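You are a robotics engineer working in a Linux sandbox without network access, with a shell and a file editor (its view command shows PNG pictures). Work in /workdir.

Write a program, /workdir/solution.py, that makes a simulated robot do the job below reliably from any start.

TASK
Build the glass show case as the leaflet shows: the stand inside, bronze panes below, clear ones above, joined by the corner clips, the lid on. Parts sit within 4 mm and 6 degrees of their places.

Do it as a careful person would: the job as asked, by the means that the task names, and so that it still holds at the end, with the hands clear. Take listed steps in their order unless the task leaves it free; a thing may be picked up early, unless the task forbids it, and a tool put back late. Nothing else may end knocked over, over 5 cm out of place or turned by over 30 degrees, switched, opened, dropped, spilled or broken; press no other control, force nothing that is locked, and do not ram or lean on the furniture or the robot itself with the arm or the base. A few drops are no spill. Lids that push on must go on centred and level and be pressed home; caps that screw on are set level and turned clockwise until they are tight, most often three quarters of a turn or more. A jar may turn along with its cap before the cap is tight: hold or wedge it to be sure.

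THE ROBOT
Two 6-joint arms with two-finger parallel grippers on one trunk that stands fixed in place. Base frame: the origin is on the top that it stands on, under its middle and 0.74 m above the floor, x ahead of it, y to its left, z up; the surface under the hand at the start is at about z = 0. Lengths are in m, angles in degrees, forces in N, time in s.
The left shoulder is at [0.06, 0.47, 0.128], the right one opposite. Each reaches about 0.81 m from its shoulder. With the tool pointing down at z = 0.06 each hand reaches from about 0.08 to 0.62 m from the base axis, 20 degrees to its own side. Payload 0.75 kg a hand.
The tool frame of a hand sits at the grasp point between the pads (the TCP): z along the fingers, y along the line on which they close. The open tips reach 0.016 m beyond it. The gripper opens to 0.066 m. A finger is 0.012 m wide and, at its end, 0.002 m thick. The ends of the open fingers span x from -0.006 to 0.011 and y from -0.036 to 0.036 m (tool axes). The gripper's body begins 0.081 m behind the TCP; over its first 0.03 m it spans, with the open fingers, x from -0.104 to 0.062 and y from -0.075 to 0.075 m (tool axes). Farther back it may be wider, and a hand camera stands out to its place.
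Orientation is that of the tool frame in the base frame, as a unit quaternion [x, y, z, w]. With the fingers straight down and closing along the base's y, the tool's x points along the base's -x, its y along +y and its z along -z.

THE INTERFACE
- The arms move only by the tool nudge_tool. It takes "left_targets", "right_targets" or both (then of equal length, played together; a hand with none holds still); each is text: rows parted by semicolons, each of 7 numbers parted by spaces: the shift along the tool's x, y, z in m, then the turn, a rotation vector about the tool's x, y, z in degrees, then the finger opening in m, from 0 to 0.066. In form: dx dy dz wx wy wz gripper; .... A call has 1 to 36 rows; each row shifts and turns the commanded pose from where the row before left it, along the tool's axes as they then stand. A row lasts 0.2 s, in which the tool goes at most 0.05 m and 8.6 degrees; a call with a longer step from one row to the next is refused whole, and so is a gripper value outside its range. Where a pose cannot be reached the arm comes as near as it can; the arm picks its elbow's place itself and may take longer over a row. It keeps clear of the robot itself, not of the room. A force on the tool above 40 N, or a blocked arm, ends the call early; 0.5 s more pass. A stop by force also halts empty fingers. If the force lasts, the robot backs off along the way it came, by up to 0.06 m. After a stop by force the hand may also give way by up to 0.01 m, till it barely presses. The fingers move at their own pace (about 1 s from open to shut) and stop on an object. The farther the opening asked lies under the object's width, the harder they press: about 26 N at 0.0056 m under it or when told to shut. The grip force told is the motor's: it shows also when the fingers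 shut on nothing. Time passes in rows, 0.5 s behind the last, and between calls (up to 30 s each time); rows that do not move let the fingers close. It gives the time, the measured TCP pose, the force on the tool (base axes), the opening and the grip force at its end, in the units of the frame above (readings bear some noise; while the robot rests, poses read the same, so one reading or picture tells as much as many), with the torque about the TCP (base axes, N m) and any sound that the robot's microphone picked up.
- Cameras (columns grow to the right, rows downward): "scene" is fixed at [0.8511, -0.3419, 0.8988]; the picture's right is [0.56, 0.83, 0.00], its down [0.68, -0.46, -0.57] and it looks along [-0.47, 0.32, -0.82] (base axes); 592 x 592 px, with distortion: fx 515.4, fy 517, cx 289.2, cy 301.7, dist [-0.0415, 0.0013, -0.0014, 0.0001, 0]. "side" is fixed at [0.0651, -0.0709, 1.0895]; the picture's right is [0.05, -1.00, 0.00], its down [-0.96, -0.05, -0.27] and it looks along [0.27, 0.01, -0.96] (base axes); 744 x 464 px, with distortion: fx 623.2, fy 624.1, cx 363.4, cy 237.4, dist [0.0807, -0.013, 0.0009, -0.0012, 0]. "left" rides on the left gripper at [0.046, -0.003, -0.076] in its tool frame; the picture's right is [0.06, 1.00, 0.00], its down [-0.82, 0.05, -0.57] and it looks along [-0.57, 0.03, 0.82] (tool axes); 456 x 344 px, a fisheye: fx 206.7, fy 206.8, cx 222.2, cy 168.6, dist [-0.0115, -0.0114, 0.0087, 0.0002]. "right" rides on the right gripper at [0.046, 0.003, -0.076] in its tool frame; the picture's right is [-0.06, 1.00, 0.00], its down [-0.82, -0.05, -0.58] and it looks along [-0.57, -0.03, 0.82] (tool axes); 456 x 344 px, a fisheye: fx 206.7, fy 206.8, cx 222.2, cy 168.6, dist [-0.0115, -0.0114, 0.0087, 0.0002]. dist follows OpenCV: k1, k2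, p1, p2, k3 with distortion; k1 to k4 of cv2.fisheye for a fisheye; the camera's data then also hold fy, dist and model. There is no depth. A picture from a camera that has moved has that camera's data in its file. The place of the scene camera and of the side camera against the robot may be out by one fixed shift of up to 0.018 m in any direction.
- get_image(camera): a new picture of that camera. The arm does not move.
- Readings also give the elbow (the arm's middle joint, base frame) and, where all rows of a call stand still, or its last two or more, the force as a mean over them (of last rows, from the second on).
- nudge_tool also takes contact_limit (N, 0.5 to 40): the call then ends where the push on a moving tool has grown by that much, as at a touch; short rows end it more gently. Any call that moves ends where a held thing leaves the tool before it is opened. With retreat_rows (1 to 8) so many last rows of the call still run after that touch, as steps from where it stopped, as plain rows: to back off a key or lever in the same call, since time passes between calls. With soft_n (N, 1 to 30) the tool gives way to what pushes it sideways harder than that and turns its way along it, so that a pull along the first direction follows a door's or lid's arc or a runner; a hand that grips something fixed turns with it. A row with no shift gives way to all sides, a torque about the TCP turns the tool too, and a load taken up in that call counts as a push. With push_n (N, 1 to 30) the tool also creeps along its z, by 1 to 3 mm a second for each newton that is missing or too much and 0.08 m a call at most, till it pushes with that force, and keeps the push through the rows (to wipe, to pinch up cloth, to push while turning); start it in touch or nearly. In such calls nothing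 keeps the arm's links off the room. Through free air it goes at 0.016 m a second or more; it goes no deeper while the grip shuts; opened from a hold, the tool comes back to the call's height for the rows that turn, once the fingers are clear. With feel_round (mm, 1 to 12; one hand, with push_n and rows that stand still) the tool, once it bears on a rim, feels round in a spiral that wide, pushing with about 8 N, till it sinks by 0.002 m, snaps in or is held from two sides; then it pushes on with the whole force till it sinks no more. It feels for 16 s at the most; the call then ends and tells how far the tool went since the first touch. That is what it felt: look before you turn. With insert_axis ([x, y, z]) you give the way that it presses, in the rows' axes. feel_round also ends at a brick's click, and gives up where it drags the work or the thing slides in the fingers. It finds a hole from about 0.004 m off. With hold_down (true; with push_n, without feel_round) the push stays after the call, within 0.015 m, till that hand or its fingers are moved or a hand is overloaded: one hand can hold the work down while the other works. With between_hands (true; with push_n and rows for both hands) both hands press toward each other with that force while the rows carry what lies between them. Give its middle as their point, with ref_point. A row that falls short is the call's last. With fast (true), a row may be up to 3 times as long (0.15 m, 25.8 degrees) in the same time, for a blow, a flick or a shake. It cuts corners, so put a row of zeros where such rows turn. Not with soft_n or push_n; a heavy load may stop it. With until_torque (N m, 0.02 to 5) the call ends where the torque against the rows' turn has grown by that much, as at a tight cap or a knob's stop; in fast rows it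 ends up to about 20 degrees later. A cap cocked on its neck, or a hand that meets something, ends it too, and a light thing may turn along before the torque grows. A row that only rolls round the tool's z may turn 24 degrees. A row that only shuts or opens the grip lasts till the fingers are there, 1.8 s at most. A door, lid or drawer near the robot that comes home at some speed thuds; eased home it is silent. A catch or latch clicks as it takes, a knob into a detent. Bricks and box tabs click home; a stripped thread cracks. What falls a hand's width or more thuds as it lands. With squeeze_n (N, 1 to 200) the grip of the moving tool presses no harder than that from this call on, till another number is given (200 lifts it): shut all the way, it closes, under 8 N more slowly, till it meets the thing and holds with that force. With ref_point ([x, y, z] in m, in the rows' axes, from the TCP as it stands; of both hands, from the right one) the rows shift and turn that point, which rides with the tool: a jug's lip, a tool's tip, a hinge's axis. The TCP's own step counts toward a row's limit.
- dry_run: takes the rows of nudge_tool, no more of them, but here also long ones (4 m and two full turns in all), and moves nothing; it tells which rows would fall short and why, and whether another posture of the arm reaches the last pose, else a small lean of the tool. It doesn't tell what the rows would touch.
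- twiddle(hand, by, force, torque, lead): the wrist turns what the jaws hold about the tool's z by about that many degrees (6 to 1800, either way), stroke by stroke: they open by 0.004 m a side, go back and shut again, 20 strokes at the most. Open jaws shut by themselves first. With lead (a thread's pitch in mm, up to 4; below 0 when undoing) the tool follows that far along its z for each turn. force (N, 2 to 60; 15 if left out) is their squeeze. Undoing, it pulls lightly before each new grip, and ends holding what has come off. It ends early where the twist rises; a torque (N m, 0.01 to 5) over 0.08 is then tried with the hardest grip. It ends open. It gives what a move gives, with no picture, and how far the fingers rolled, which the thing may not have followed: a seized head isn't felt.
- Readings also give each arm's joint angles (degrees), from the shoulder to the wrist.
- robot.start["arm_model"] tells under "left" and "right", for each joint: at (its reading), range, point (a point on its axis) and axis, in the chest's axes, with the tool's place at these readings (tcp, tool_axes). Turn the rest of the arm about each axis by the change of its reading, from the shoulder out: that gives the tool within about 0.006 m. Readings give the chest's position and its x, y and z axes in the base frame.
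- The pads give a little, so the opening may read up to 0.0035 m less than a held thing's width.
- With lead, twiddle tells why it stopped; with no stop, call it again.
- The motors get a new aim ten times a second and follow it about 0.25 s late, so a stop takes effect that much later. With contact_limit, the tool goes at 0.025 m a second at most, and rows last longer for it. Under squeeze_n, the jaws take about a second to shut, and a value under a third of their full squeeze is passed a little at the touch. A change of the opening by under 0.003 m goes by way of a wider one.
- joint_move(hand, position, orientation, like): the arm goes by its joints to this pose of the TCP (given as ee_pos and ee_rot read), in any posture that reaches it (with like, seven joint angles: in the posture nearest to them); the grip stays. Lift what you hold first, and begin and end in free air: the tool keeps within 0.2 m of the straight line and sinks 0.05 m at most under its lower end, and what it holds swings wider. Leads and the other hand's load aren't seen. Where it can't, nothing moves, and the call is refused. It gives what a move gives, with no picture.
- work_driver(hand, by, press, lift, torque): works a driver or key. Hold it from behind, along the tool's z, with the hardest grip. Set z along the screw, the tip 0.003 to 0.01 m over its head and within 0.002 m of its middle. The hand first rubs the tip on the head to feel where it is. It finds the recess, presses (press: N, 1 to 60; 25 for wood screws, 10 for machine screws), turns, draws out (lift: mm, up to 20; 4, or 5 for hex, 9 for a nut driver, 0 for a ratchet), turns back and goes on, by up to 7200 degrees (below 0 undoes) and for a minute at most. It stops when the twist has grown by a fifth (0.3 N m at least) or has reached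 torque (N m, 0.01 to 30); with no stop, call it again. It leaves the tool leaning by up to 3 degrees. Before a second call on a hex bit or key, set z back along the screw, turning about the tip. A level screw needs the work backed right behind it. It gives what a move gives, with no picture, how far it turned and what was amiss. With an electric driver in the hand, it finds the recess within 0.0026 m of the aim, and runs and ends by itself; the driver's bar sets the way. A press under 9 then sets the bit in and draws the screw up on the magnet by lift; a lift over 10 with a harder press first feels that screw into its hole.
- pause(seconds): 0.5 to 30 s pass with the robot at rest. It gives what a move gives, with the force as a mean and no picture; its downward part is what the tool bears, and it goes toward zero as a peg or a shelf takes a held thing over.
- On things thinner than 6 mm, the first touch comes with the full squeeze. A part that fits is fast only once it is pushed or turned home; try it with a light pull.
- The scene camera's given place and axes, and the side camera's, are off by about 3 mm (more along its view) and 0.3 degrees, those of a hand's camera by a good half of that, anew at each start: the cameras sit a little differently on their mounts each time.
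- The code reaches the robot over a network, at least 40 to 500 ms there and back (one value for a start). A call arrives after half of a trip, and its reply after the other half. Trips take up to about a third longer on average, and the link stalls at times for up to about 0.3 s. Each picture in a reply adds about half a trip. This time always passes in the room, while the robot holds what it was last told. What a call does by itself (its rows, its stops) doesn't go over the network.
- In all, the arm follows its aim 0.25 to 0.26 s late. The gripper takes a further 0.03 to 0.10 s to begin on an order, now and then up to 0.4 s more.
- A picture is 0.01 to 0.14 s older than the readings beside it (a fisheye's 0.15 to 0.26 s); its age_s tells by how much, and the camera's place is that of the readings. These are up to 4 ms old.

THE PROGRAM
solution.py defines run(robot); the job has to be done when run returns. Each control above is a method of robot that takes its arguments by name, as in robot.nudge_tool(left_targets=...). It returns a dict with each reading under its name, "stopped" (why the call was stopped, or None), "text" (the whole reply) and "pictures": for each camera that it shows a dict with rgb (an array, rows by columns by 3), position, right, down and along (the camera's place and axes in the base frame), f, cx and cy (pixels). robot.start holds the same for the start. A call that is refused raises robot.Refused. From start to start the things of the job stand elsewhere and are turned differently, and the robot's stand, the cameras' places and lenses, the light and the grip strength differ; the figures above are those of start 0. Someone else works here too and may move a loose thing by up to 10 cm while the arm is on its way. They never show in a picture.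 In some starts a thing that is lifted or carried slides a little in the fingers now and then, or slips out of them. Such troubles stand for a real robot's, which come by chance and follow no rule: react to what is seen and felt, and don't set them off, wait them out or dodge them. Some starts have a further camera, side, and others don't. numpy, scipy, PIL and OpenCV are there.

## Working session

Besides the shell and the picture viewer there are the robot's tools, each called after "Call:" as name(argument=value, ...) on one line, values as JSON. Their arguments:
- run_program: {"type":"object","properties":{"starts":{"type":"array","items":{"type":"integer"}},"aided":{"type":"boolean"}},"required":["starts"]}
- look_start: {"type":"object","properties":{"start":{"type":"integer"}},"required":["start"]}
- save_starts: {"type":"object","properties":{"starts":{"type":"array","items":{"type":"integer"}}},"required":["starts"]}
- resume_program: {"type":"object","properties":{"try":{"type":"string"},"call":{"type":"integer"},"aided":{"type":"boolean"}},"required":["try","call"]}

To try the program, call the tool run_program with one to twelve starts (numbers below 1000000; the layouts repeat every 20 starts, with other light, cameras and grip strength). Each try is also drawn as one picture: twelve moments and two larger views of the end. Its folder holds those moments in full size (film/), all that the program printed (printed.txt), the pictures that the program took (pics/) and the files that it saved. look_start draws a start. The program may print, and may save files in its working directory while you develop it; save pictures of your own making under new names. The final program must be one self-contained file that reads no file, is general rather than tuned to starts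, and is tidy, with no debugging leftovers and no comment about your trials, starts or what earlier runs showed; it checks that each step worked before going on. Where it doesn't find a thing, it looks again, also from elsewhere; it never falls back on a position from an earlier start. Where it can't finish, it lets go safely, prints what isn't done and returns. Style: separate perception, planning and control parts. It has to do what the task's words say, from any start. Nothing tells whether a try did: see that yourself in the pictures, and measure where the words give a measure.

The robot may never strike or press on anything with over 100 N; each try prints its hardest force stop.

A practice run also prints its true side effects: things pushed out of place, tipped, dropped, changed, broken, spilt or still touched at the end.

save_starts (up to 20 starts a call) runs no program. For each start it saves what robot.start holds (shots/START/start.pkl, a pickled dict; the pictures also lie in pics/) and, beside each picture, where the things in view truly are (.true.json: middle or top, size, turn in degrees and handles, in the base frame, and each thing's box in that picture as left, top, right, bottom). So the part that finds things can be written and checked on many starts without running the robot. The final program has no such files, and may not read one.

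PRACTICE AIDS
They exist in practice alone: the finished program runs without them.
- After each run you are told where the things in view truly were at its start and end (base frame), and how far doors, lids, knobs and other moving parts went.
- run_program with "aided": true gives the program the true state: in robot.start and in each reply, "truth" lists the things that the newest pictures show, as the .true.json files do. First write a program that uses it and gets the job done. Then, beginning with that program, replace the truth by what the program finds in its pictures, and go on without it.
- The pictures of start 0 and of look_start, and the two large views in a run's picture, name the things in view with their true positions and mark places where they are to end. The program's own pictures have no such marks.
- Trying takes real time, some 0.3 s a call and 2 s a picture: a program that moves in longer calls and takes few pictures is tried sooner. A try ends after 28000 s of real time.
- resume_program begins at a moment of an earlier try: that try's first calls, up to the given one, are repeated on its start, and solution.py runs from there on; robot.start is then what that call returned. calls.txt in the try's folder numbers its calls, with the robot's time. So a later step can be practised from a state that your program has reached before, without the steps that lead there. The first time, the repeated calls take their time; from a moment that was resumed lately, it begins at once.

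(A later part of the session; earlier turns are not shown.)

```bash
cd /workdir; cat src/10_geometry.py src/20_robot.py src/30_tracker.py
```

```text
"""Builds the glass show case: stand, bronze panes, corner clips, clear panes, lid.

All planning is done in the case frame: its origin lies on the table under the plinth's middle,
its x runs along the racks, its y toward the bronze rack, its z up.
"""
import collections
import contextlib
import functools
import itertools

import cv2
import numpy as np
from scipy.ndimage import maximum_filter1d
from scipy.optimize import linear_sum_assignment, linprog
from scipy.sparse.csgraph import dijkstra
from scipy.spatial import ConvexHull
from scipy.spatial.transform import Rotation

# ======================================================================================
# Geometry
# ======================================================================================

MM = 1e-3
DEG = np.pi / 180
EX, EY, EZ = np.eye(3)


def rot(axis, angle):
    """Rotation matrix about a unit axis."""
    x, y, z = axis
    cross = np.array([[0, -z, y], [z, 0, -x], [-y, x, 0]], float)
    return np.eye(3) + np.sin(angle) * cross + (1 - np.cos(angle)) * cross @ cross


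def frame(rotation=None, position=None):
    pose = np.eye(4)
    if rotation is not None:
        pose[:3, :3] = rotation
    if position is not None:
        pose[:3, 3] = position
    return pose


def shift(x, y, z):
    return frame(None, (x, y, z))


def turn(axis, angle):
    return frame(rot(axis, angle))


def inverse(pose):
    return frame(pose[:3, :3].T, -pose[:3, :3].T @ pose[:3, 3])


def motion(step):
    """Pose from a shift and a rotation vector."""
    angle = np.sqrt(step[3:] @ step[3:])
    return frame(rot(step[3:] / angle, angle) if angle > 1e-12 else None, step[:3])


def motion_of(pose):
    return np.r_[pose[:3, 3], Rotation.from_matrix(pose[:3, :3]).as_rotvec()]


def apply(pose, points):
    return np.asarray(points) @ pose[:3, :3].T + pose[:3, 3]


def nudged(pose, step):
    """The pose shifted and turned about its own origin, along the outer frame's axes."""
    return frame(motion(step)[:3, :3] @ pose[:3, :3], pose[:3, 3] + step[:3])


def offset(pose, goal):
    """The step by which nudged() takes a pose to a goal."""
    return np.r_[goal[:3, 3] - pose[:3, 3], Rotation.from_matrix(goal[:3, :3] @ pose[:3, :3].T).as_rotvec()]


def raised(pose, height):
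    return shift(0, 0, height) @ pose


def about(point, pose):
    """The same turn, made about a point."""
    return shift(*point) @ pose @ shift(*-np.asarray(point))


def swing(points):
    """For each point, the matrix that gives its travel from a small shift and turn about the origin."""
    turning = np.cross(np.eye(3), np.asarray(points)[:, None]).transpose(0, 2, 1)
    return np.concatenate([np.broadcast_to(np.eye(3), turning.shape), turning], 2)


def mm_deg(*values):
    """Three lengths and three angles, in metres and radians."""
    return np.array(values) * np.repeat([MM, DEG], 3)


def unit(vectors):
    vectors = np.asarray(vectors, float)
    return vectors / (np.linalg.norm(vectors, axis=-1, keepdims=True) + 1e-12)


def corners(*spans):
    return np.array(list(itertools.product(*spans)), float)


def ring(radius, height, count=12):
    angles = np.arange(count) * 2 * np.pi / count
    return np.c_[radius * np.cos(angles), radius * np.sin(angles), np.full(count, height)]


class Body:
    """A union of convex pieces, each kept as its corner points and its bounding planes."""

    def __init__(self, points, planes, counts):
        self.points, self.planes, self.counts = points, planes, counts
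        self.first_points, self.first_planes = (np.cumsum(counts, 0) - counts).T

    def at(self, pose):
        normals = self.planes[:, :3] @ pose[:3, :3].T
        levels = self.planes[:, 3:] - normals @ pose[:3, 3:]
        return Body(apply(pose, self.points), np.concatenate([normals, levels], 1), self.counts)

    def gaps(self, other):
        """Lower bounds of the distances between the pieces of two bodies; below zero where they overlap."""
        return np.maximum(self.beyond_faces(other), other.beyond_faces(self).T)

    def beyond_faces(self, other):
        nearest = np.minimum.reduceat(self.planes[:, :3] @ other.points.T, other.first_points, axis=1)
        return np.maximum.reduceat(nearest + self.planes[:, 3:], self.first_planes, axis=0)

    def hides(self, eye, points, grown=0.0):
        """Which lines of sight from the eye pass through the body before they reach their points."""
        start = self.planes[:, :3] @ eye + self.planes[:, 3] - grown
        rate = (points - eye) @ self.planes[:, :3].T + 1e-13
        hit = -start / rate
        enter = np.maximum.reduceat(np.where(rate < 0, hit, 0), self.first_planes, axis=1)
        leave = np.minimum.reduceat(np.where(rate > 0, hit, 1), self.first_planes, axis=1)
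        return (np.maximum(enter, 0) < np.minimum(leave, 1)).any(1)


def union(bodies):
    return Body(*(np.concatenate([getattr(body, name) for body in bodies]) for name in ("points", "planes", "counts")))


def hull(points_mm):
    points = np.asarray(points_mm, float) * MM
    planes = np.unique(ConvexHull(points).equations.round(7), axis=0)
    return Body(points, planes, np.array([[len(points), len(planes)]]))


def box(xs, ys, zs):
    return hull(corners(xs, ys, zs))


def block(xs, ys, zs):
    """A box with further planes that touch its upper edges, so that the gaps to slanting things are told more exactly."""
    plain = box(xs, ys, zs)
    normals = np.array([rot(EZ, k * np.pi / 2) @ rot(EY, -slant * DEG) @ EX for k in range(4) for slant in (10, 22, 35, 50, 68)])
    planes = np.r_[plain.planes, np.c_[normals, -(normals @ plain.points.T).max(1)]]
    return Body(plain.points, planes, np.array([[8, len(planes)]]))


def cylinder(radius, low, high, count=12):
    return hull(np.r_[ring(radius, low, count), ring(radius, high, count)])


# ======================================================================================
# The robot: kinematics, outline and calibration
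# ======================================================================================

SIDES = ("left", "right")
WIDE_OPEN = 0.066
PAD = np.array([2.7, 0, 11]) * MM


class Arm:
    """One arm's kinematics in the base frame, as its motors read them."""

    AXES = (EZ, EY, EY, EZ, EY, EZ)
    LEVERS = np.array([(0, 0, 0), (0, 0, 0), (0.05955, 0, 0.3), (0, 0, 0.3), (0, 0, 0), (0, 0, 0)])
    HAND = 0.1998
    LOW = np.radians([-175, -104, 13, -175, -105, -175])
    HIGH = np.radians([175, 70, 178, 175, 126, 175])
    MASSES = ((1, 0.8, (0.042, 0, 0.21)), (2, 0.75, (0, 0, 0.165)), (5, 0.9, (-0.008, 0, 0.09)))

    def __init__(self, side, start):
        self.side = side
        self.shoulder = np.round(start["chest position"], 3) + start["arm_model"][side]["point"][1]
        self.signs = np.array([-1, 1, 1, -1, 1, -1]) if side == "left" else np.ones(6)

    def links(self, joints):
        """The frames behind the six joints, and the tool's."""
        poses = [frame(None, self.shoulder)]
        for axis, angle, lever in zip(self.AXES, joints, self.LEVERS):
            poses.append(poses[-1] @ frame(rot(axis, angle), lever))
        return np.array(poses[1:] + [poses[-1] @ shift(0, 0, self.HAND)])

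    def tool(self, joints):
        return self.links(joints)[-1]

    def axes(self, links):
        return np.einsum("nij,nj->ni", links[:6, :3, :3], self.AXES)

    def jacobian(self, joints):
        links = self.links(joints)
        axes = self.axes(links)
        return np.r_[np.cross(axes, links[6, :3, 3] - links[:6, :3, 3]).T, axes.T]

    def weight(self, joints):
        """The torque of the arm's own weight on each joint."""
        links = self.links(joints)
        axes, torque = self.axes(links), np.zeros(6)
        for link, mass, centre in self.MASSES:
            lever = (apply(links[link], centre) - links[:6, :3, 3]) * (np.arange(6) <= link)[:, None]
            torque += 9.81 * mass * (axes[:, 1] * lever[:, 0] - axes[:, 0] * lever[:, 1])
        return torque

    def solve(self, pose):
        """The joints (elbow up, wrist bent forward) for a tool pose, or None if it is out of reach."""
        wrist = pose[:3, 3] - pose[:3, 2] * self.HAND - self.shoulder
        upper, fore = np.linalg.norm(self.LEVERS[2:4], axis=1)
        kink = np.arctan2(self.LEVERS[2, 0], self.LEVERS[2, 2])
        cosine = (wrist @ wrist - upper ** 2 - fore ** 2) / (2 * upper * fore)
        if abs(cosine) >= 1:
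            return None
        bend = np.arccos(cosine)
        waist = np.arctan2(wrist[1], wrist[0])
        lean = np.arctan2(np.hypot(*wrist[:2]), wrist[2]) - np.arctan2(fore * np.sin(bend), upper + fore * cosine)
        rest = (rot(EZ, waist) @ rot(EY, lean + bend)).T @ pose[:3, :3]
        joints = np.array([waist, lean - kink, bend + kink, np.arctan2(rest[1, 2], rest[0, 2]),
                           np.arccos(np.clip(rest[2, 2], -1, 1)), np.arctan2(rest[2, 1], -rest[2, 0])])
        return joints if (joints > self.LOW).all() and (joints < self.HIGH).all() else None

    def read(self, reply):
        """The joints that agree best with both the read angles and the read tool pose."""
        joints = np.radians(np.delete(reply[self.side + "_joint angles"], 2)) * self.signs
        pose = frame(Rotation.from_quat(reply[self.side + "_ee_rot"]).as_matrix(), reply[self.side + "_ee_pos"])
        trust = 1 / np.repeat([0.08 * MM, 0.06 * DEG], 3)
        rows = np.r_[self.jacobian(joints) * trust[:, None], np.eye(6) / (0.04 * DEG)]
        misses = np.r_[offset(self.tool(joints), pose) * trust, np.zeros(6)]
        return joints + np.linalg.lstsq(rows, misses, rcond=None)[0]


FINGER = union([
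    hull([(x, y, 16.5) for x in (-2, 8) for y in (0, 2.3)] + [(x, y, -47) for x in (-24.5, 21) for y in (5, 29)]),
    hull([(x, y, z) for x, z in ((24, -43), (31, -47), (31, -57), (24, -81), (-30, -81), (-25, -47)) for y in (3, 31)])])
RAIL = box((-36, 30), (-75, 75), (-135, -79))
FRONT = union([RAIL, box((-106, -30), (-30, 30), (-150, -77)), box((30, 64), (-20, 20), (-110, -62))])
PALM = union([FRONT, box((-40, 40), (-40, 40), (-225, -135))])
TRUNK = cylinder(40, 0, 900, 8)
TURRET = cylinder(85, -128, 35, 8)
FEET = union([cylinder(68, 0, 70)] + [piece.at(shift(0, side * 0.47, 0)) for side in (1, -1) for piece in (
    cylinder(122, 0, 20).at(shift(0.03, 0, 0)), box((-170, 130), (-75, 75), (0, 165)))])
LIMBS = ((1, box((-35, 75), (-45, 45), (0, 330))), (2, box((-30, 30), (-42, 42), (0, 205))),
         (3, box((-24, 24), (-40, 40), (-95, 0))))


@functools.lru_cache(maxsize=None)
def fingers(width_mm):
    """Each finger's blade and root, in the tool frame."""
    return union([FINGER.at(np.diag([1.0, side, 1, 1]) @ shift(0, width_mm * MM / 2, 0)) for side in (1, -1)])


def outline(links, width):
    """The moving body of an arm."""
    hand = union([fingers(round(width / MM)), PALM]).at(links[6])
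    return union([hand] + [limb.at(links[index]) for index, limb in LIMBS])


class Calibration:
    """Where an arm truly is, in the case frame, when its motors read given angles.

    The unknowns are the pose of its foot, each joint's offset and give under weight, and its camera's seat.
    """

    SPREAD = np.r_[12 * MM, 12 * MM, 5 * MM, np.array([0.5, 0.5, 0.8]) * DEG, np.full(6, 2 * DEG),
                   np.array([0.01, 0.3, 0.3, 2, 2, 2]) * DEG, np.full(3, 1.7 * MM), np.full(3, 0.17 * DEG)]
    SEATS = {"left": motion(np.array([46.47, -2.71, -76.25, -489.7, -461.4, 1458.9]) * MM),
             "right": motion(np.array([46.45, 2.79, -76.64, -468.8, -497.9, 1574.3]) * MM)}

    def __init__(self, arm, base):
        self.arm, self.rough_base = arm, base
        self.x, self.covariance = np.zeros(len(self.SPREAD)), np.eye(len(self.SPREAD))

    def terms(self, x=None):
        return ((self.x if x is None else x) * self.SPREAD).reshape(4, 6)

    def base(self, x=None):
        return self.rough_base @ motion(self.terms(x)[0])

    def bend(self, joints, x=None):
        _, offsets, give, _ = self.terms(x)
        return offsets + give * self.arm.weight(joints)

    def links(self, joints, x=None):
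        return self.base(x) @ self.arm.links(joints + self.bend(joints, x))

    def tool(self, joints, x=None):
        return self.links(joints, x)[-1]

    def seat(self, x=None):
        return self.SEATS[self.arm.side] @ motion(self.terms(x)[3])

    def camera(self, joints, x=None):
        return self.tool(joints, x) @ self.seat(x)

    def solve(self, tool):
        """The joint readings at which the tool truly has this pose, or None."""
        true = self.arm.solve(inverse(self.base()) @ tool)
        return None if true is None else true - self.bend(true - self.terms()[1])

    def expect(self, predict, noise):
        """A pose predicted from the unknowns, its spread, and the gain that turns a fit of it into a lesson."""
        pose = predict(self.x)
        slopes = np.stack([motion_of(inverse(pose) @ predict(self.x + step)) / 0.01
                           for step in 0.01 * np.eye(len(self.x))], 1)
        spread = np.linalg.cholesky(slopes @ self.covariance @ slopes.T + np.diag(noise ** 2))
        return pose, spread, self.covariance @ slopes.T @ np.linalg.inv(spread).T

    def learn(self, gain, fit):
        self.x = self.x + gain @ fit.x
        self.covariance = self.covariance - gain @ (np.eye(6) - fit.covariance) @ gain.T


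# ======================================================================================
# Perception: pictures, and fitting edge models to them
# ======================================================================================

WHITE, GREY, TAN, GREEN, BROWN, BRASS, AMBER, AQUA = np.array(
    [(0.08, 0.06), (0.17, 0.07), (0.44, 0.18), (0.01, 0.45), (0.45, -0.05), (1.1, 0.75), (0.9, 0.12), (-0.2, 0.8)])
TINT_AXES = np.array([(1, -1.25), (0, 2.5), (-1, -1.25)], np.float32)


def tints(colours):
    """How warm and how green colours are, whatever the light and shade."""
    return np.log(colours + 10) @ TINT_AXES


def white_balance(picture):
    """The gains on red, green and blue that give a camera's tan board and green table their usual tints."""
    colours = cv2.blur(np.asarray(picture["rgb"])[..., :3].astype(np.float32), (3, 3))[::2, ::2].reshape(-1, 3)
    found, edges = tints(colours[colours.max(1) < 240]), np.arange(-0.255, 0.26, 0.01)
    tan, green = (cv2.GaussianBlur(np.histogram2d(*(found - tint).T, [edges, edges])[0], (0, 0), 2.5) for tint in (TAN, GREEN))
    casts = corners(edges[:-1] + 0.005, edges[:-1] + 0.005)
    scores = np.log(tan + 0.2).ravel() + np.log(green + 0.2).ravel() - ((casts / (0.2, 0.1)) ** 2).sum(1) / 2
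    return np.exp(-casts[scores.argmax()] @ np.linalg.pinv(TINT_AXES)).astype(np.float32)


def cue(tint=WHITE, leaving=0.0, brighter=0.0, anyhow=0.0):
    """What marks an edge on the way outward: the colour leaves a tint, gets brighter, or changes anyhow."""
    return np.r_[tint, leaving, brighter, anyhow]


ANY, BRIGHTER = cue(anyhow=1), cue(brighter=1)


class View:
    """One picture, with its lens, the camera's pose in the case frame and what blocks its sight."""

    def __init__(self, picture, gains=None):
        self.gains = white_balance(picture) if gains is None else gains
        self.rgb = (np.asarray(picture["rgb"])[..., :3] + np.float32(10)) * self.gains - 10
        self.smooth = cv2.GaussianBlur(self.rgb, (0, 0), 0.6)
        self.size = np.array(self.rgb.shape[1::-1])
        self.focal = np.array([picture["f"], picture.get("fy", picture["f"])], float)
        self.centre = np.array([picture["cx"], picture["cy"]], float)
        self.dist = np.r_[np.asarray(picture.get("dist", []), float), np.zeros(5)]
        self.fisheye = picture.get("model") == "fisheye"
        left, _, right = np.linalg.svd(np.array([picture["right"], picture["down"], picture["along"]], float).T)
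        self.read_pose = frame(left @ right, picture["position"])
        self.pose, self.spread, self.located = self.read_pose, None, False
        self.hand = self.blockers = None

    def project(self, points, pose=None):
        pose = self.pose if pose is None else pose
        local = (points - pose[:3, 3]) @ pose[:3, :3]
        k = self.dist
        if self.fisheye:
            radius = np.hypot(local[..., 0], local[..., 1]) + 1e-12
            angle = np.arctan2(radius, local[..., 2])
            a2 = np.minimum(angle ** 2, 1.5)
            bent = angle * (1 + a2 * (k[0] + a2 * (k[1] + a2 * (k[2] + a2 * k[3]))))
            flat = local[..., :2] * (bent / radius)[..., None]
        else:
            x, y = np.moveaxis(local[..., :2] / np.maximum(local[..., 2:], 1e-3), -1, 0)
            r2 = np.minimum(x * x + y * y, 1.5)
            gain = 1 + r2 * (k[0] + r2 * (k[1] + r2 * k[4]))
            flat = np.stack([x * gain + 2 * k[2] * x * y + k[3] * (r2 + 2 * x * x),
                             y * gain + 2 * k[3] * x * y + k[2] * (r2 + 2 * y * y)], -1)
        return flat * self.focal + self.centre

    def rays(self, pixels):
        """Unit lines of sight through pixels, in the case frame."""
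        flat = (np.asarray(pixels, float) - self.centre) / self.focal
        bent = np.linalg.norm(flat, axis=-1) + 1e-12
        k, true = self.dist, bent
        for _ in range(5):
            a2 = np.minimum(true ** 2, 1.5)
            higher = k[2] + a2 * k[3] if self.fisheye else k[4]
            true = bent / (1 + a2 * (k[0] + a2 * (k[1] + a2 * higher)))
        angle = true if self.fisheye else np.arctan(true)
        local = np.concatenate([flat * (np.sin(angle) / bent)[..., None], np.cos(angle)[..., None]], -1)
        return local @ self.pose[:3, :3].T

    def inside(self, pixels, margin=4):
        good = ((pixels >= margin) & (pixels <= self.size - 1 - margin)).all(-1)
        if self.fisheye:
            good &= np.linalg.norm(pixels - self.centre, axis=-1) < 0.49 * self.size[0] - margin
        return good

    def sees(self, points, hiders=None, pose=None):
        """Which points are in the picture and hidden neither by the robot nor by the hiders."""
        pose = self.pose if pose is None else pose
        good = self.inside(self.project(points, pose))
        if self.blockers is not None:
            good[good] = ~self.blockers.hides(np.zeros(3), apply(inverse(pose), points[good]), 1.2 * MM)
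        if hiders is not None:
            good[good] = ~hiders.hides(pose[:3, 3], points[good], -0.35 * MM)
        return good

    def doubt(self, spread, distance):
        """By how many pixels things at that distance may be off, for a spread of the camera's pose."""
        return self.focal[0] * np.sqrt((spread[:3] ** 2).sum() / distance ** 2 + (spread[3:] ** 2).sum())

    def eye(self, camera, pose, spacing=3.5):
        return Eye(apply(inverse(pose), camera[:3, 3]), spacing / self.focal[0])

    def information(self, camera, shape, pose, hiders):
        """How well a picture from that camera pose would fix a shape's pose, along the shape's own axes."""
        eye = self.eye(camera, pose, 7)
        marks = shape.marks(eye)
        marks = marks[self.sees(apply(pose, marks.points), hiders, camera)]
        sight = marks.points - eye.point
        across = unit(np.cross(marks.tangents, sight)) * self.focal[0] / np.linalg.norm(sight, axis=1, keepdims=True)
        rows = np.einsum("ni,nij->nj", across, swing(marks.points))
        return 0.4 * (rows.T * marks.weights) @ rows

    def colours(self, pixels, image=None):
        image = self.smooth if image is None else image
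        flat = np.asarray(pixels, np.float32).reshape(-1, 2)
        count = len(flat)
        grid = np.zeros((count // 1000 + 1, 1000, 2), np.float32)
        grid.reshape(-1, 2)[:count] = flat
        values = cv2.remap(image, grid, None, cv2.INTER_LINEAR, borderMode=cv2.BORDER_REPLICATE)
        return values.reshape(-1, *image.shape[2:])[:count].reshape(*np.shape(pixels)[:-1], *image.shape[2:])


class Marks:
    """Points on a shape's edges, each with the change of colour expected on crossing it outward."""

    def __init__(self, points, tangents, outward, contrast, weights):
        count = len(points)
        self.points, self.tangents, self.outward = (np.broadcast_to(v, (count, 3)) for v in (points, tangents, outward))
        self.contrast, self.weights = np.broadcast_to(contrast, (count, len(ANY))), np.broadcast_to(weights, count)

    def fields(self):
        return self.points, self.tangents, self.outward, self.contrast, self.weights

    def __getitem__(self, chosen):
        return Marks(*(field[chosen] for field in self.fields()))

    def __add__(self, other):
        return Marks(*map(np.concatenate, zip(self.fields(), other.fields())))


class Eye:
    """A camera's place in a shape's frame; it lays marks on edges, evenly spread as it sees them."""

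    def __init__(self, point, spacing):
        self.point, self.spacing = point, spacing

    def lines(self, ends, outward=EZ, contrast=ANY, weights=1.0):
        ends = np.reshape(ends, (-1, 2, 3))
        sight = ends - self.point
        swept = np.arccos(np.clip(unit(sight).prod(1).sum(1), -1, 1))
        counts = np.rint(swept / self.spacing).astype(int)
        line = np.repeat(np.arange(len(ends)), counts)
        angle = (np.arange(len(line)) - (np.cumsum(counts) - counts)[line] + 0.5) / counts[line] * swept[line]
        shares = np.linalg.norm(sight, axis=2)[line, ::-1] * np.sin(np.c_[swept[line] - angle, angle])
        marks = Marks(ends[:, 0], unit(ends[:, 1] - ends[:, 0]), outward, contrast, weights)[line]
        marks.points = np.einsum("ne,nei->ni", shares, ends[line]) / shares.sum(1, keepdims=True)
        return marks

    def circle(self, radius, height, contrast=ANY, weight=1.0):
        count = 2 * np.pi * radius / np.linalg.norm(self.point - height * EZ) / self.spacing
        points = ring(radius, height, int(np.clip(count, 8, 80)))
        outward = unit(points * (1, 1, 0))
        return Marks(points, np.cross(EZ, outward), outward, contrast, weight)

    def outline(self, marks, body, creases=0.0):
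        """Those of the marks that have the body on one side only; with a weight for creases, also those seen on its surface."""
        sight = marks.points - self.point
        across = unit(np.cross(marks.tangents, sight))
        one, other = (body.hides(self.point, self.point + 3 * (sight + side * 0.45 * MM * across)) for side in (1, -1))
        marks.outward = across * np.where(one, -1, 1)[:, None]
        if not creases:
            return marks[one != other]
        inner = marks[one & other & ~body.hides(self.point, marks.points, -0.35 * MM)]
        return marks[one != other] + Marks(inner.points, inner.tangents, inner.outward, ANY, creases)


class Probe:
    """The edges found in a picture across one shape's marks."""

    PEAKS = 4

    def __init__(self, view, camera, shape, pose, hiders, reach):
        self.view = view
        marks = shape.marks(view.eye(camera, pose))
        marks = marks[view.sees(apply(pose, marks.points), hiders, camera)]
        self.points, self.weights = marks.points, marks.weights
        self.pixels, along, out = (view.project(apply(pose, marks.points + 0.1 * MM * step), camera)
                                   for step in (0, marks.tangents, marks.outward))
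        along = unit(along - self.pixels)
        normals = along[:, ::-1] * (1, -1)
        self.normals = normals * np.where(((out - self.pixels) * normals).sum(1) < 0, -1, 1)[:, None]
        self.offsets, self.strengths = self.find_edges(along, marks.contrast, reach)

    def find_edges(self, along, contrast, reach):
        steps = np.arange(-reach - 2, reach + 3)
        line = self.pixels[:, None] + steps[:, None] * self.normals[:, None]
        profile = sum(self.view.colours(line + side * along[:, None]) for side in (-1.3, 0, 1.3)) / 3
        strangeness = np.linalg.norm(tints(profile) - contrast[:, None, :2], axis=-1)
        slope = (profile[:, 2:] - profile[:, :-2]) / 2
        light = np.exp(np.log((profile[:, 2:] + profile[:, :-2]) / 2 + 10).mean(-1))
        by_tint = (strangeness[:, 2:] - strangeness[:, :-2]) / 2 * light ** 2 / maximum_filter1d(light, 7)
        changes = np.stack([by_tint, slope.mean(-1), np.sqrt((slope ** 2).mean(-1))], -1)
        response = (changes * contrast[:, None, 2:]).sum(-1) * self.view.inside(line[:, 1:-1], 2)
        before, middle, after = response[:, :-2], response[:, 1:-1], response[:, 2:]
        level = np.where((middle > before) & (middle >= after) & (middle > 0), middle / (light[:, 1:-1] + 20), 0)
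        places = steps[2:-2] + (before - after) / np.minimum(before - 2 * middle + after, -1e-6) / 2
        best = np.argsort(-level, axis=1)[:, :self.PEAKS + reach // 8]
        level = np.take_along_axis(level, best, 1)
        return np.clip(np.take_along_axis(places, best, 1), -99, 99), level ** 2 / (level ** 2 + 0.045 ** 2)

    def travel(self, camera, pose):
        """How far the marks move across their edges when camera and shape take these poses."""
        return ((self.view.project(apply(pose, self.points), camera) - self.pixels) * self.normals).sum(1)


class Fit:
    """Finds the parameters x (a priori standard normal) for which shapes lie on the edges in pictures.

    layout(x) lists (view, camera pose, shape, shape's pose); hiders(x) is the body that may hide marks.
    """

    CLUTTER = 0.15
    TRUST = 0.3

    def __init__(self, layout, size, hiders, reaches=(8, 3), tries=1500, start=None):
        self.x = np.zeros(size) if start is None else np.array(start, float)
        for index, reach in enumerate(reaches):
            body = hiders(self.x)
            self.probes = [Probe(*item, body, reach) for item in layout(self.x)]
            self.offsets, self.strengths, self.weights = (
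                np.concatenate([getattr(probe, name) for probe in self.probes])
                for name in ("offsets", "strengths", "weights"))
            self.slopes = np.stack([
                np.concatenate([probe.travel(camera, pose) for probe, (_, camera, _, pose)
                                in zip(self.probes, layout(self.x + step))]) / 0.01
                for step in 0.01 * np.eye(size)], 1)
            widths = [w for w in (8.0, 4.0, 2.5) if w < reach / 3] + [1.5, 1.1, 0.8, 0.7, 0.7]
            seeds = self.seeds(tries, reach, widths[0]) if index == 0 and tries else np.zeros((1, size))
            step = self.climb(seeds, widths)
            self.misses = self.offsets - (self.slopes @ step)[:, None]
            self.x = self.x + step
        self.covariance = np.linalg.inv(self.information + np.eye(size))

    def seeds(self, tries, reach, width):
        """The most promising of many steps drawn from the prior."""
        grid = np.arange(-reach - 4, reach + 5)
        table = (self.strengths[..., None] * np.exp(-0.5 * ((self.offsets[..., None] - grid) / width) ** 2)).sum(1)
        table = (self.weights[:, None] * np.log(self.CLUTTER + np.minimum(table, 1))).astype(np.float32)
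        random = np.random.default_rng(0)
        steps = random.normal(size=(tries, len(self.x))) * random.uniform(0.3, 1.4, (tries, 1))
        steps[0] = 0
        some = slice(None, None, len(table) // 400 + 1)
        cells = np.clip(np.rint(steps @ self.slopes[some].T).astype(int) - grid[0], 0, len(grid) - 1)
        scores = table[some][np.arange(cells.shape[1]), cells].sum(1)
        return steps[np.r_[0, np.argsort(-scores)[:11]]]

    def climb(self, steps, widths):
        """Improves each step while narrowing what counts as a hit; gives the best one."""
        for width in np.repeat(widths, 2):
            misses = self.offsets - (steps @ self.slopes.T)[..., None]
            hits = self.strengths * np.exp(-0.5 * (misses / width) ** 2)
            total = hits.sum(-1)
            scores = self.TRUST * np.log(self.CLUTTER + np.minimum(total, 1)) @ self.weights
            scores -= 0.5 * ((self.x + steps) ** 2).sum(1)
            share = self.TRUST * self.weights / (self.CLUTTER + total) / width ** 2
            information = (self.slopes.T * (share * total)[:, None]) @ self.slopes
            pull = (share * (hits * misses).sum(-1)) @ self.slopes - self.x - steps
            steps = steps + np.linalg.solve(information + np.eye(len(self.x)), pull[..., None])[..., 0]
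        best = scores.argmax()
        self.information, self.score = information[best], scores[best]
        return steps[best]

    def support(self, chosen=None):
        """The share of the chosen probes' marks that lie on an edge, and the number of these marks."""
        ends = np.cumsum([len(probe.points) for probe in self.probes])
        owner = np.searchsorted(ends, np.arange(ends[-1]), side="right")
        taken = self.weights * (1 if chosen is None else np.isin(owner, chosen))
        hit = (self.strengths * np.exp(-0.5 * (self.misses / 0.9) ** 2)).max(1, initial=0)
        return (taken @ hit) / (taken.sum() + 1e-9), taken.sum()
```

```bash
cd /workdir; cat src/40_shapes.py src/50_world.py
```

```text
# ======================================================================================
# The things: their shapes (in mm), their edges as cameras see them, and how they are held and fitted
# ======================================================================================

QUARTERS = [turn(EZ, k * np.pi / 2) for k in range(4)]
NORMALS = np.array([quarter[:3, 0] for quarter in QUARTERS])
BOARD_TOP, PLINTH_TOP, WALL_LINE = 15 * MM, 43 * MM, 61 * MM

Grip = collections.namedtuple("Grip", "tool width")
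Entry = collections.namedtuple("Entry", "touch dip path")


def square(reach, height, length=None):
    """The four sides of a square about the z axis, in the order of NORMALS."""
    length = reach if length is None else length
    return np.array([apply(quarter, [(reach, -length, height), (reach, length, height)]) for quarter in QUARTERS]) * MM


def grips_at(point, closing, approach, tilts, width):
    """Grips on one point, leaning about the closing line, with the camera on either side."""
    ways = [(rot(closing, tilt * DEG) @ approach, side * closing) for tilt in tilts for side in (1, -1)]
    return [Grip(frame(np.c_[np.cross(y, z), y, z], np.array(point) * MM) @ shift(*-PAD), width * MM) for z, y in ways]


def turned_grips(grips, turns):
    return [Grip(pose @ grip.tool, grip.width) for pose in turns for grip in grips]


def resting(body, pose):
    """The pose lowered until the body stands on z = 0, centred over the origin."""
    points = apply(pose, body.points)
    return shift(*-(points.max(0) + points.min(0))[:2] / 2, -points[:, 2].min()) @ pose


class Bench:
    """What stays put: the table and what is around it, the board with the plinth and the racks, and the leaflet."""

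    BOARD = ((-135, 195), (-420, 420), (0, 15))
    plinth = box((-82, 82), (-82, 82), (15, 43))
    racks = union([box((-12, 149), (132 * side, 218 * side), (15, 31)) for side in (1, -1)])
    leaflet = hull([(x, y, z) for x, z in ((200, 0), (345, 270), (410, 270), (410, 0)) for y in (-570, -95)])
    table = box((-900, 900), (-1200, 1200), (-50, 0))
    walls = union([box((-900, 900), (-800, -608), (0, 1200)), box((420, 600), (-800, 900), (0, 1200)),
                   box((100, 600), (660, 900), (0, 1200))])
    fittings = union([box((-97, 97), (-97, 97), (15, 25)), plinth, racks, leaflet])
    hiders = union([box(*BOARD), plinth, racks, leaflet])
    body = union([table, block(*BOARD), fittings, walls])
    TABLE = np.array([0.385, 0.595])
    RIM = np.array([(195, -420, 15), (195, 420, 15), (-135, 420, 15), (-135, -420, 15)]) * MM

    def marks(self, eye):
        rim = np.stack([self.RIM, np.roll(self.RIM, -1, 0)], 1)
        toward = NORMALS @ eye.point
        far = toward < (self.RIM * NORMALS).sum(1)
        marks = eye.lines(rim[far], NORMALS[far], cue(TAN, 0.4, -0.8))
        far, near = toward < 0.082, toward > 0.09
        marks += eye.lines(square(82, 43)[far], NORMALS[far], BRIGHTER)
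        marks += eye.lines(square(82, 43)[near], NORMALS[near], ANY, 0.2)
        marks += eye.lines(square(82, 25, 56)[near], NORMALS[near], BRIGHTER, 0.2)
        marks += eye.lines(square(54.7, 43), NORMALS, cue(GREEN, 1), 0.3)
        marks += eye.lines(square(64.6, 43, 55), NORMALS, BRIGHTER, 0.3)
        return marks + eye.circle(15.2 * MM, PLINTH_TOP, ANY, 0.5)


class Fingers:
    """The two edges of each finger that the hand's own camera sees against the background."""

    EDGES = np.array([[(-3.36, 0.46, 10.9), (-24.25, 6.26, -46.6)], [(8.36, 2.83, 14.4), (14.2, 15.1, -14.3)]]) * MM
    OUTWARD = np.array([(-1, -1, 0), (0, 1, 1)])

    def __init__(self, width):
        self.edges = self.EDGES + EY * width / 2

    def marks(self, eye):
        mirror = np.array([1, -1, 1])
        return eye.lines([self.edges, self.edges * mirror], np.r_[self.OUTWARD, self.OUTWARD * mirror], BRIGHTER)


class Lathed:
    """A round brass piece, from the radii and heights of its profile."""

    def __init__(self, profile):
        self.profile = np.array(profile, float)
        self.body = self.solid(32)

    def solid(self, count):
        rings = [ring(radius, height, count) for radius, height in self.profile]
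        return union([hull(np.r_[low, high]) for low, high in zip(rings, rings[1:])])

    def marks(self, eye):
        bearing, distance = np.arctan2(eye.point[1], eye.point[0]), np.hypot(*eye.point[:2]) / MM
        sides = [[rot(EZ, bearing + side * np.arccos(min(1, low[0] / distance))) @ (low[0], 0, end[1]) for end in (low, high)]
                 for low, high in zip(self.profile, self.profile[1:]) if low[0] == high[0] for side in (1, -1)]
        marks = eye.lines(np.array(sides) * MM, contrast=cue(BRASS, 1))
        for radius, height in self.profile * MM:
            marks += eye.circle(radius, height, cue(BRASS, 1))
        return eye.outline(marks, self.body)


class Shape:
    """A kind of part.

    places: its poses in the finished case. twins: the turns that leave it as it is. rests: how it can lie about,
    the way it is built in first. keys: the points that enter first, depth: how far they enter, and binds: how firmly
    it holds a neighbour along its axes. slack: how far it may be off its place once it is built in. play: how much
    wider than the part the fingers open, and off_centre: how far from the planned point they may hold it.
    """

    opaque = True
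    round_grip = False
    twins = [np.eye(4)]
    rests = tints = ()
    depth = 14 * MM
    binds = np.ones(3)
    play, leeway, off_centre = 20 * MM, 1.8 * MM, 7 * MM
    usual_support = 0.38
    in_hand = mm_deg(2, 0.6, 2, 1.5, 3, 1)

    def apart(self, pose, other):
        """By how much two poses differ, at the point where they differ most."""
        points = self.body.points
        return min(np.linalg.norm(apply(pose @ twin, points) - apply(other, points), axis=1).max() for twin in self.twins)

    def entry(self, attempt):
        """Relative to its place: the pose in which it comes to the opening, how far it dips, and its way on."""
        return Entry(shift(0, 0, self.depth), 7 * MM, [])


class Stand(Shape):
    """Its origin is the middle of its foot's underside."""

    name = "stand"
    round_grip = True
    lathed = Lathed([(15, 0), (15, 20), (8, 26), (8, 50), (22, 56), (22, 68)])
    body = union([cylinder(15, 0, 24), cylinder(8, 24, 50, 6), cylinder(22.3, 52, 68)])
    solid = lathed.body
    twins = [turn(EZ, k * 15 * DEG) for k in range(24)]
    places = [shift(0, 0, 27 * MM)]
    depth = 16 * MM
    rests = [np.eye(4), resting(solid, turn(EY, 82.9 * DEG)), resting(solid, turn(EY, np.pi))]
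    turns = (10, 360, 10)
    tints, darkest = [BRASS], 0
    grips = turned_grips(grips_at((0, 0, 60), EY, -EZ, (0, 15, 30, 45, 60, 82), 44), twins)
    keys = ring(12, 0, 4) * MM
    slack = mm_deg(0.3, 0.3, 0.3, 0.7, 0.7, 0.01)

    def marks(self, eye):
        return self.lathed.marks(eye) + eye.circle(15 * MM, 20 * MM, ANY, 0.7) + eye.circle(22 * MM, 68 * MM, ANY, 0.4)

    def entry(self, attempt):
        """It dips in with one side of its foot and wobbles, so that the hole's rim centres it."""
        def leaning(bearing, back, sunk):
            heading = turn(EZ, (100 * attempt + bearing) * DEG)
            return heading @ shift(-back * MM, 0, self.depth - sunk * MM) @ turn(EY, 6 * DEG) @ inverse(heading)

        wobble = [leaning(bearing, 0, 3) for bearing in range(0, 241, 60)]
        return Entry(leaning(0, 1, -1.6), 3 * MM, wobble + [shift(0, 0, self.depth - 7.5 * MM)])


class Pane(Shape):
    """Its origin is the middle of its lower edge, its y its normal."""

    opaque = False
    body = solid = box((-54.5, 54.5), (-2.25, 2.25), (0, 109))
    edges = apply(shift(0, 0, 54.5 * MM) @ turn(EX, np.pi / 2), np.r_[square(54.5, 2.25), square(54.5, -2.25)])
    twins = QUARTERS[::2]
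    grips = turned_grips(grips_at((0, 0, 92), EY, -EZ, (0, 15, 30), 5) + grips_at((5, 0, 95), EY, -EZ, (42,), 5)
                         + grips_at((22, 0, 94), EY, -EZ, (30, 42, 52), 5) + grips_at((36, 0, 93), EY, -EZ, (52, 61, 70), 5), twins)
    keys = np.array([(-54.5, 0, 0), (54.5, 0, 0)]) * MM
    binds = np.array([0.3, 1, 1])
    in_hand = mm_deg(2, 0.4, 2, 0.45, 3, 0.5)
    in_rack = mm_deg(1.2, 0.7, 0.3, 1.4, 0.15, 0.4)
    usual_support = 0.25
    play = 16 * MM

    def __init__(self, name, rim_contrast, quarters, level, depth, slack):
        self.name, self.rim_contrast, self.depth, self.slack = name, rim_contrast, depth * MM, slack
        self.places = [QUARTERS[k] @ shift(0, WALL_LINE, level * MM) for k in quarters]

    def marks(self, eye):
        return eye.outline(eye.lines(self.edges, contrast=self.rim_contrast, weights=0.5), self.body)

    def entry(self, attempt):
        """It goes in with one corner first, slides up to the end of the gap, and then comes level."""
        side, across = (-1) ** attempt, (0, 0, 1.5, -1.5)[attempt % 4] * MM

        def slanted(angle, beyond, sunk):
            corner = shift(side * beyond * MM, across, self.depth - sunk * MM)
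            return corner @ about(side * self.keys[1], turn(EY, side * angle * DEG))

        return Entry(slanted(4, -3, 0), 5 * MM, [slanted(4, 2.5, 5), slanted(0, 1.5, 8)])


class Clip(Shape):
    """Its origin is the middle of its post; its slotted arms run along x and y."""

    name = "clip"
    CUE = cue(WHITE, 1, -0.2, 0.25)
    SWAP = frame(np.array([[0.0, 1, 0], [1, 0, 0], [0, 0, -1]]))
    WALL = [(5.7, 15.5), (4.7, 15.5), (2.8, 11), (2.8, -11), (4.7, -15.5), (5.7, -15.5)]
    arm = union([hull([(x, side * y, z) for x in (5, 23.6) for y, z in wall]) for wall in [WALL] for side in (1, -1)]
                + [box((5, 23.6), (-3, 3), (-1.5, 1.5))])
    solid = union([box((-5.7, 5.7), (-5.7, 5.7), (-15.5, 15.5)), arm, arm.at(SWAP)])
    body = union([box((-5.7, 23.6), (-5.7, 5.7), (-15.5, 15.5)), box((-5.7, 5.7), (-5.7, 23.6), (-15.5, 15.5))])
    twins = [np.eye(4), SWAP]
    places = [quarter @ shift(-WALL_LINE, -WALL_LINE, 138 * MM) for quarter in QUARTERS]
    rests = [resting(body, np.eye(4)), resting(body, turn(EX, np.pi / 2)),
             resting(body, turn(EX, np.pi / 2) @ turn(EZ, -135 * DEG))]
    turns = (360, 360, 360)
    tints, darkest = [GREY], 0.27
    grips = turned_grips(grips_at((17.5, 0, 5), EY, -EZ, (0, 15, 30, 45, 60), 11.4)
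                         + grips_at((17.5, 0, -5), EY, EZ, (0, -15, -30, -45, -60), 11.4)
                         + grips_at((17.5, 0, 0), EY, -EX, (0,), 11.4)
                         + grips_at((7.4, 7.4, 7), unit(EX - EY), -EZ, (38, 45, 54, 63), 41.4), twins)
    keys = np.array([(16, 0, -15.5), (0, 16, -15.5)]) * MM
    slack = mm_deg(1.5, 1.5, 0.4, 1, 1, 1)
    play, off_centre = 16 * MM, 4.5 * MM

    def __init__(self):
        walls = np.array([[(y * side, z) for y, z in self.WALL] for side in (1, -1)])
        ends = np.concatenate([np.full((2, 6, 1), 23.6), walls], 2)
        lines = [np.stack([ends, np.roll(ends, 1, 1)], 2), np.stack([ends, ends - (17.9, 0, 0)], 2),
                 [[(x, -5.7, z), (x, 5.7, z)] for x, z in corners((-5.7, 5.7), (-15.5, 15.5))],
                 [[(23.6, -2.8, z), (23.6, 2.8, z)] for z in (-1.5, 1.5)]]
        lines = np.concatenate([np.reshape(group, (-1, 2, 3)) for group in lines]) * MM
        upright = np.array([[(x, x, -15.5), (x, x, 15.5)] for x in (-5.7, 5.7)]) * MM
        self.edges = np.r_[lines, apply(self.SWAP, lines), upright]

    def marks(self, eye):
        return eye.outline(eye.lines(self.edges, contrast=self.CUE), self.solid, creases=0.6)

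    def entry(self, attempt):
        """It starts a little outside its place, so that the post clears the panes' ends; later attempts scan around that."""
        outside = np.array([(1, 1), (1.9, 0.3), (1, 1), (0.3, 1.9), (2.1, 2.1), (-0.2, -0.2)])[attempt % 6] * MM
        return Entry(shift(*-outside, self.depth), 7.5 * MM, [])


class Lid(Shape):
    """Its origin is the middle of its skirt's lower edge."""

    name = "lid"
    round_grip = True
    knob = Lathed([(12, 28), (12, 42.5)])
    plate = union([box((-76, 76), (-76, 76), (8.3, 18)), box((-70.5, 70.5), (-70.5, 70.5), (0, 8.3))])
    body = solid = union([plate, cylinder(12, 18, 43)])
    twins = QUARTERS
    places = [shift(0, 0, 240 * MM)]
    rests = [np.eye(4)]
    turns = (90,)
    tints, darkest = [BROWN, BRASS], 0
    grips = turned_grips(grips_at((0, 0, 34), EY, -EZ, (0, 15, 30, 45), 24), Stand.twins)
    keys = np.array([apply(quarter, (61, 0, 0)) for quarter in QUARTERS]) * MM
    depth = 8 * MM
    slack = mm_deg(2, 2, 0.5, 0.5, 0.5, 1)

    def marks(self, eye):
        edges = eye.lines(np.r_[square(76, 18), square(76, 8.3), square(70.5, 0)], contrast=cue(BROWN, 0.6, 0.5))
        return eye.outline(edges, self.plate) + self.knob.marks(eye)

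    def entry(self, attempt):
        """It dips a little, and comes level on the rest of its way."""
        return Entry(shift(0, 0, self.depth), 5 * MM, [np.eye(4)])


BENCH, STAND, CLIP, LID = Bench(), Stand(), Clip(), Lid()
BRONZE = Pane("bronze pane", cue(AMBER, 1, 0.4, 0.2), (2, 0, 3, 1), 27.3, 15.7, mm_deg(0.5, 0.35, 0.2, 0.3, 0.1, 0.2))
CLEAR = Pane("clear pane", cue(AQUA, 1, 0.15, 0.2), (0, 2, 3, 1), 139, 14.5, mm_deg(1.2, 1.5, 0.4, 1.8, 0.3, 0.7))
BUILD_ORDER = (STAND, BRONZE, CLIP, CLEAR, LID)
RACK_SLOTS = [(shape, shift((5 + 42 * index) * MM, side * 175 * MM, BOARD_TOP) @ turn(EZ, np.pi / 2))
              for shape, side in ((BRONZE, 1), (CLEAR, -1)) for index in range(4)]

# ======================================================================================
# Perception: what is where
# ======================================================================================

class Trouble(Exception):
    """A step could not be done as planned."""


class Hopeless(Exception):
    """The job cannot be finished."""


class Part:
    """One piece of the case. It is racked, lies about, is held, or is built in and then has a place."""

    def __init__(self, shape, pose, racked=False):
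        self.shape, self.pose, self.racked = shape, pose, racked
        self.place = self.holder = None
        self.failures, self.tired, self.found_again = [], False, False

    def body(self):
        return self.shape.body.at(self.pose)

    def solid(self):
        return self.shape.solid.at(self.pose)

    def level(self):
        return self.body().points[:, 2].min()

    def top(self):
        return self.body().points[:, 2].max()

    def height_over(self, seat):
        return (apply(inverse(seat) @ self.pose, self.shape.keys) - self.shape.keys)[:, 2].max()

    def sideways_of(self, place):
        """How far its middle and its top are beside where they belong."""
        points = self.shape.body.points
        points = np.array([points.mean(0), points[points[:, 2] > points[:, 2].max() - MM].mean(0)])
        return np.linalg.norm((apply(self.pose, points) - apply(place, points))[:, :2], axis=1).max()

    def lying_spread(self, shifted):
        """The spread of its pose when it may have slid by some millimetres; on the board's edge it may also tilt."""
        points = self.body().points
        on_edge = np.ptp(ground_under(points + 4 * MM * NORMALS[:, None])) > 0
        sigmas = mm_deg(shifted, shifted, *((1, 2, 2) if on_edge else (0.5, 0.5, 0.5)), 5)
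        return spread_about(self.pose, frame(None, points.mean(0)), sigmas)

    def rest(self):
        """The index of the rest that is nearest to how it lies."""
        ups = np.array([[(rest @ twin)[2, :3] for twin in self.shape.twins] for rest in self.shape.rests])
        return (ups @ self.pose[2, :3]).max(1).argmax()


class World:
    """The parts that are known, and the space in which missing ones may be."""

    ANYWHERE = box((-300, 400), (-700, 700), (0, 75))

    def __init__(self, base):
        self.base = base
        self.parts = [Part(shape, pose, racked=True) for shape, pose in RACK_SLOTS]
        self.untouched, self.forgotten = set(self.parts), []
        self.unexplored = [self.ANYWHERE]

    def landmarks(self):
        return [(BENCH, np.eye(4))] + [(part.shape, part.pose) for part in self.parts if part in self.untouched]

    def obstacles(self, without=()):
        parts = [part.body() for part in self.parts if part not in without]
        return union([BENCH.body, TRUNK.at(self.base)] + parts + self.unexplored)

    def hiders(self, without=()):
        parts = [part.solid() for part in self.parts if part.shape.opaque and part not in without]
        return union([BENCH.hiders, TRUNK.at(self.base)] + parts)

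    def known(self, without=()):
        """Everything that may be seen on the board and the table, apart from the robot's arms."""
        parts = [part.solid() for part in self.parts if part not in without]
        return union([BENCH.fittings, union([TRUNK, FEET]).at(self.base)] + parts)

    def spare(self, shape):
        return [part for part in self.parts if part.shape is shape and part.place is None]

    def lacks(self, shape):
        return sum(part.shape is shape for part in self.parts) < len(shape.places)

    def lacking(self):
        return [shape for shape in BUILD_ORDER if self.lacks(shape)]

    def forget(self, part):
        """Gives up what is known of a part. Until it is found, it may be where it was, below that, or lie anywhere."""
        points = part.body().points
        self.parts.remove(part)
        self.forgotten.append(part)
        self.unexplored += [self.ANYWHERE, hull(np.r_[points, points * (1, 1, 0)] / MM)]

    def forgotten_at(self, shape, pose):
        return [part for part in self.forgotten if part.shape is shape and shape.apart(part.pose, pose) < 7 * MM]

    def add(self, part):
        for earlier in self.forgotten_at(part.shape, part.pose):
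            part.failures, part.found_again = earlier.failures, True
        self.parts.append(part)

    def free_slots(self):
        taken = [part.pose[:3, 3] for part in self.parts if part.racked]
        return [pose for _, pose in RACK_SLOTS if all(np.abs(pose[:3, 3] - other).max() > 0.02 for other in taken)]

    def lying_near(self, part):
        return [other for other in self.parts if other is not part and other.shape.rests and other.place is None
                and other.body().gaps(part.body()).min() < 0.1]

    def next_shape(self):
        return next((shape for shape in BUILD_ORDER if self.open_places(shape)), None)

    def built(self):
        return [part for part in self.parts if part.place is not None]

    def open_places(self, shape):
        taken = [part.place[:3, 3] for part in self.built() if part.shape is shape]
        return [place for place in shape.places if all(np.abs(place[:3, 3] - other).max() > MM for other in taken)]

    def bearers(self, shape, place):
        """The built-in parts that a part goes into or onto at this place, each with the key that meets it."""
        return [(part, key) for key in apply(place, shape.keys) for part in self.built() if part.shape is not shape
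                and shape.body.at(place).gaps(part.shape.body.at(part.place)).min() < 2 * MM
                and part.shape.body.at(part.place).hides(key, key[None] + MM * EZ, 3 * MM)[0]]

    def seat_for(self, shape, place):
        """The place, moved along with the parts that bear it as they now stand."""
        rows, misses = [np.diag(1 / mm_deg(5, 5, 5, 0.3, 0.3, 1.5))], [np.zeros(6)]
        for part, key in self.bearers(shape, place):
            weights = part.shape.binds[:, None] * part.place[:3, :3].T / (0.5 * MM)
            rows.append(weights @ swing([key - place[:3, 3]])[0])
            misses.append(weights @ (apply(part.pose @ inverse(part.place), key) - key))
        return nudged(place, np.linalg.lstsq(np.concatenate(rows), np.concatenate(misses), rcond=None)[0])


def find_base(view):
    """The robot's base frame within the case frame, from where the tan board lies on the green table; or None."""
    cell, half = 0.004, 0.48
    x, y = np.meshgrid(np.arange(-0.45, 1.15, cell), np.arange(-0.85, 0.85, cell), indexing="ij")
    pixels = view.project(np.stack([x, y, np.full(x.shape, BOARD_TOP)], -1), view.read_pose)
    tan, green = (np.linalg.norm(tints(view.colours(pixels)) - tint, axis=-1) < 0.19 for tint in (TAN, GREEN))
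    evidence = ((tan * 1.0 - green) * view.inside(pixels)).astype(np.float32)
    grid = np.stack(np.meshgrid(*[np.arange(-half, half, cell)] * 2, [0.0], indexing="ij"), -1)[:, :, 0]
    matches = []
    for yaw in np.arange(-44, 45, 2) * DEG:
        u, v, _ = np.moveaxis(grid @ rot(EZ, yaw), -1, 0)
        outside = np.maximum(np.abs(u - 0.03) - 0.165, np.abs(v) - 0.42)
        felt = np.maximum(np.abs(u), np.abs(v)) < 0.055
        template = ((outside < 0) * 1.0 - (outside >= 0) * (outside < 0.04) - 2.0 * felt).astype(np.float32)
        _, score, _, (column, row) = cv2.minMaxLoc(cv2.matchTemplate(evidence, template, cv2.TM_CCORR))
        matches.append((score / np.abs(template).sum(), x[row, 0] + half, y[0, column] + half, yaw))
    _, case_x, case_y, yaw = max(matches)
    base = inverse(shift(case_x, case_y, 0) @ turn(EZ, yaw))
    spread = mm_deg(12, 12, 12, *((2, 2, 2) if view.fisheye else (0.4, 0.4, 1.2)))
    fit = Fit(lambda x: [(view, motion(x * spread) @ base @ view.read_pose, BENCH, np.eye(4))], 6,
              lambda x: BENCH.hiders, (20, 6, 3), 3000)
    view.pose = motion(fit.x * spread) @ base @ view.read_pose
    step = fit.x * spread * (1, 1, 0, 0, 0, 1)
    return motion(step) @ base if fit.support()[0] > 0.3 else None


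def locate_robot(robot):
    """The robot's base frame within the case frame, from the first picture in which the bench is recognised."""
    cameras = [camera for camera in ("scene", "side", *SIDES) if camera in robot.start["pictures"]]
    fresh = (robot.get_image(camera=camera)["pictures"][camera] for camera in cameras)
    for picture in itertools.chain((robot.start["pictures"][camera] for camera in cameras), fresh):
        base = find_base(View(picture))
        if base is not None:
            return base
    raise Hopeless("no camera shows the board with the plinth")


class Sight:
    """Takes pictures, works out where each was taken from, and measures parts in them."""

    VIEW_NOISE = mm_deg(0.5, 0.5, 0.5, 0.1, 0.1, 0.1)
    SEAT_NOISE = mm_deg(0.2, 0.2, 0.2, 0.03, 0.03, 0.03)

    def __init__(self, robot, world, hands):
        self.robot, self.world, self.hands = robot, world, hands

    def look(self, hand):
        """A picture from a hand's camera. If the bench is recognised in it, that also calibrates the arm."""
        view = View(self.robot.get_image(camera=hand.side)["pictures"][hand.side], hand.lens.gains)
        if hand.part is None and hand.width > 0.02:
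            self.find_seat(hand, view)
        model, view.hand = hand.model, hand
        view.pose, view.spread, gain = model.expect(lambda x: model.camera(hand.joints, x), self.VIEW_NOISE)
        others = [other.outline() for other in self.hands if other is not hand]
        view.blockers = union([hand.in_own_sight(hand.width)] + [body.at(inverse(view.pose)) for body in others])
        landmarks, hiders = self.world.landmarks(), self.world.hiders()
        doubt = view.doubt(view.spread, 0.2)
        fit = Fit(lambda x: [(view, view.pose @ motion(view.spread @ x), *mark) for mark in landmarks], 6,
                  lambda x: hiders, (int(min(2 * doubt, 50)), 9, 3) if doubt > 6 else (7, 3), 20000 if doubt > 6 else 600)
        support, count = fit.support()
        view.located = support > (0.45 if doubt > 6 else 0.35) and count > (100 if doubt > 6 else 15)
        if view.located:
            view.pose = view.pose @ motion(view.spread @ fit.x)
            view.spread = view.spread @ np.linalg.cholesky(fit.covariance)
            model.learn(gain, fit)
            hand.carry()
        return view

    def find_seat(self, hand, view):
        model, shape = hand.model, Fingers(hand.width)
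        seat, spread, gain = model.expect(model.seat, self.SEAT_NOISE)
        fit = Fit(lambda x: [(view, seat @ motion(spread @ x), shape, np.eye(4))], 6, lambda x: None,
                  (14, 4) if np.abs(spread).max() > 1.2 * MM else (4,), 600)
        if fit.support()[0] > 0.6:
            model.learn(gain, fit)

    def measure(self, views, guesses, reach=9):
        """Fits parts to pictures. guesses: for each part a pose, and its spread along the part's own axes.

        Gives for each part its pose, the share of its edges that were found, and their number.
        """
        parts = list(guesses)
        still = self.world.hiders(parts)
        riders = {view.hand.part: index for index, view in enumerate(views) if view.hand is not None}

        def poses(x):
            steps = x.reshape(-1, 6)
            cameras = [view.pose @ motion(view.spread @ step) for view, step in zip(views, steps)]
            found = [pose @ motion(spread @ step) for (pose, spread), step in zip(guesses.values(), steps[len(views):])]
            return cameras, [cameras[riders[part]] @ inverse(views[riders[part]].pose) @ pose if part in riders else pose
                             for part, pose in zip(parts, found)]

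        def layout(x):
            cameras, found = poses(x)
            return [(view, camera, part.shape, pose)
                    for part, pose in zip(parts, found) for view, camera in zip(views, cameras)]

        def hiders(x):
            return union([still] + [part.shape.solid.at(pose) for part, pose in zip(parts, poses(x)[1]) if part.shape.opaque])

        fit = Fit(layout, 6 * (len(views) + len(parts)), hiders, (reach, 5, 3) if reach > 9 else (reach, 3), 300 * reach)
        return {part: Finding(pose, *fit.support(index * len(views) + np.arange(len(views))))
                for index, (part, pose) in enumerate(zip(parts, poses(fit.x)[1]))}


Finding = collections.namedtuple("Finding", "pose support count")


def spread_about(pose, pivot, sigmas):
    """The spread of a part's pose, in its own axes, from independent shifts and turns along a pivot's axes."""
    relative = inverse(pose) @ pivot
    rotation = relative[:3, :3]
    return np.block([[rotation, np.cross(relative[:3, 3], rotation.T).T], [np.zeros((3, 3)), rotation]]) * sigmas
```

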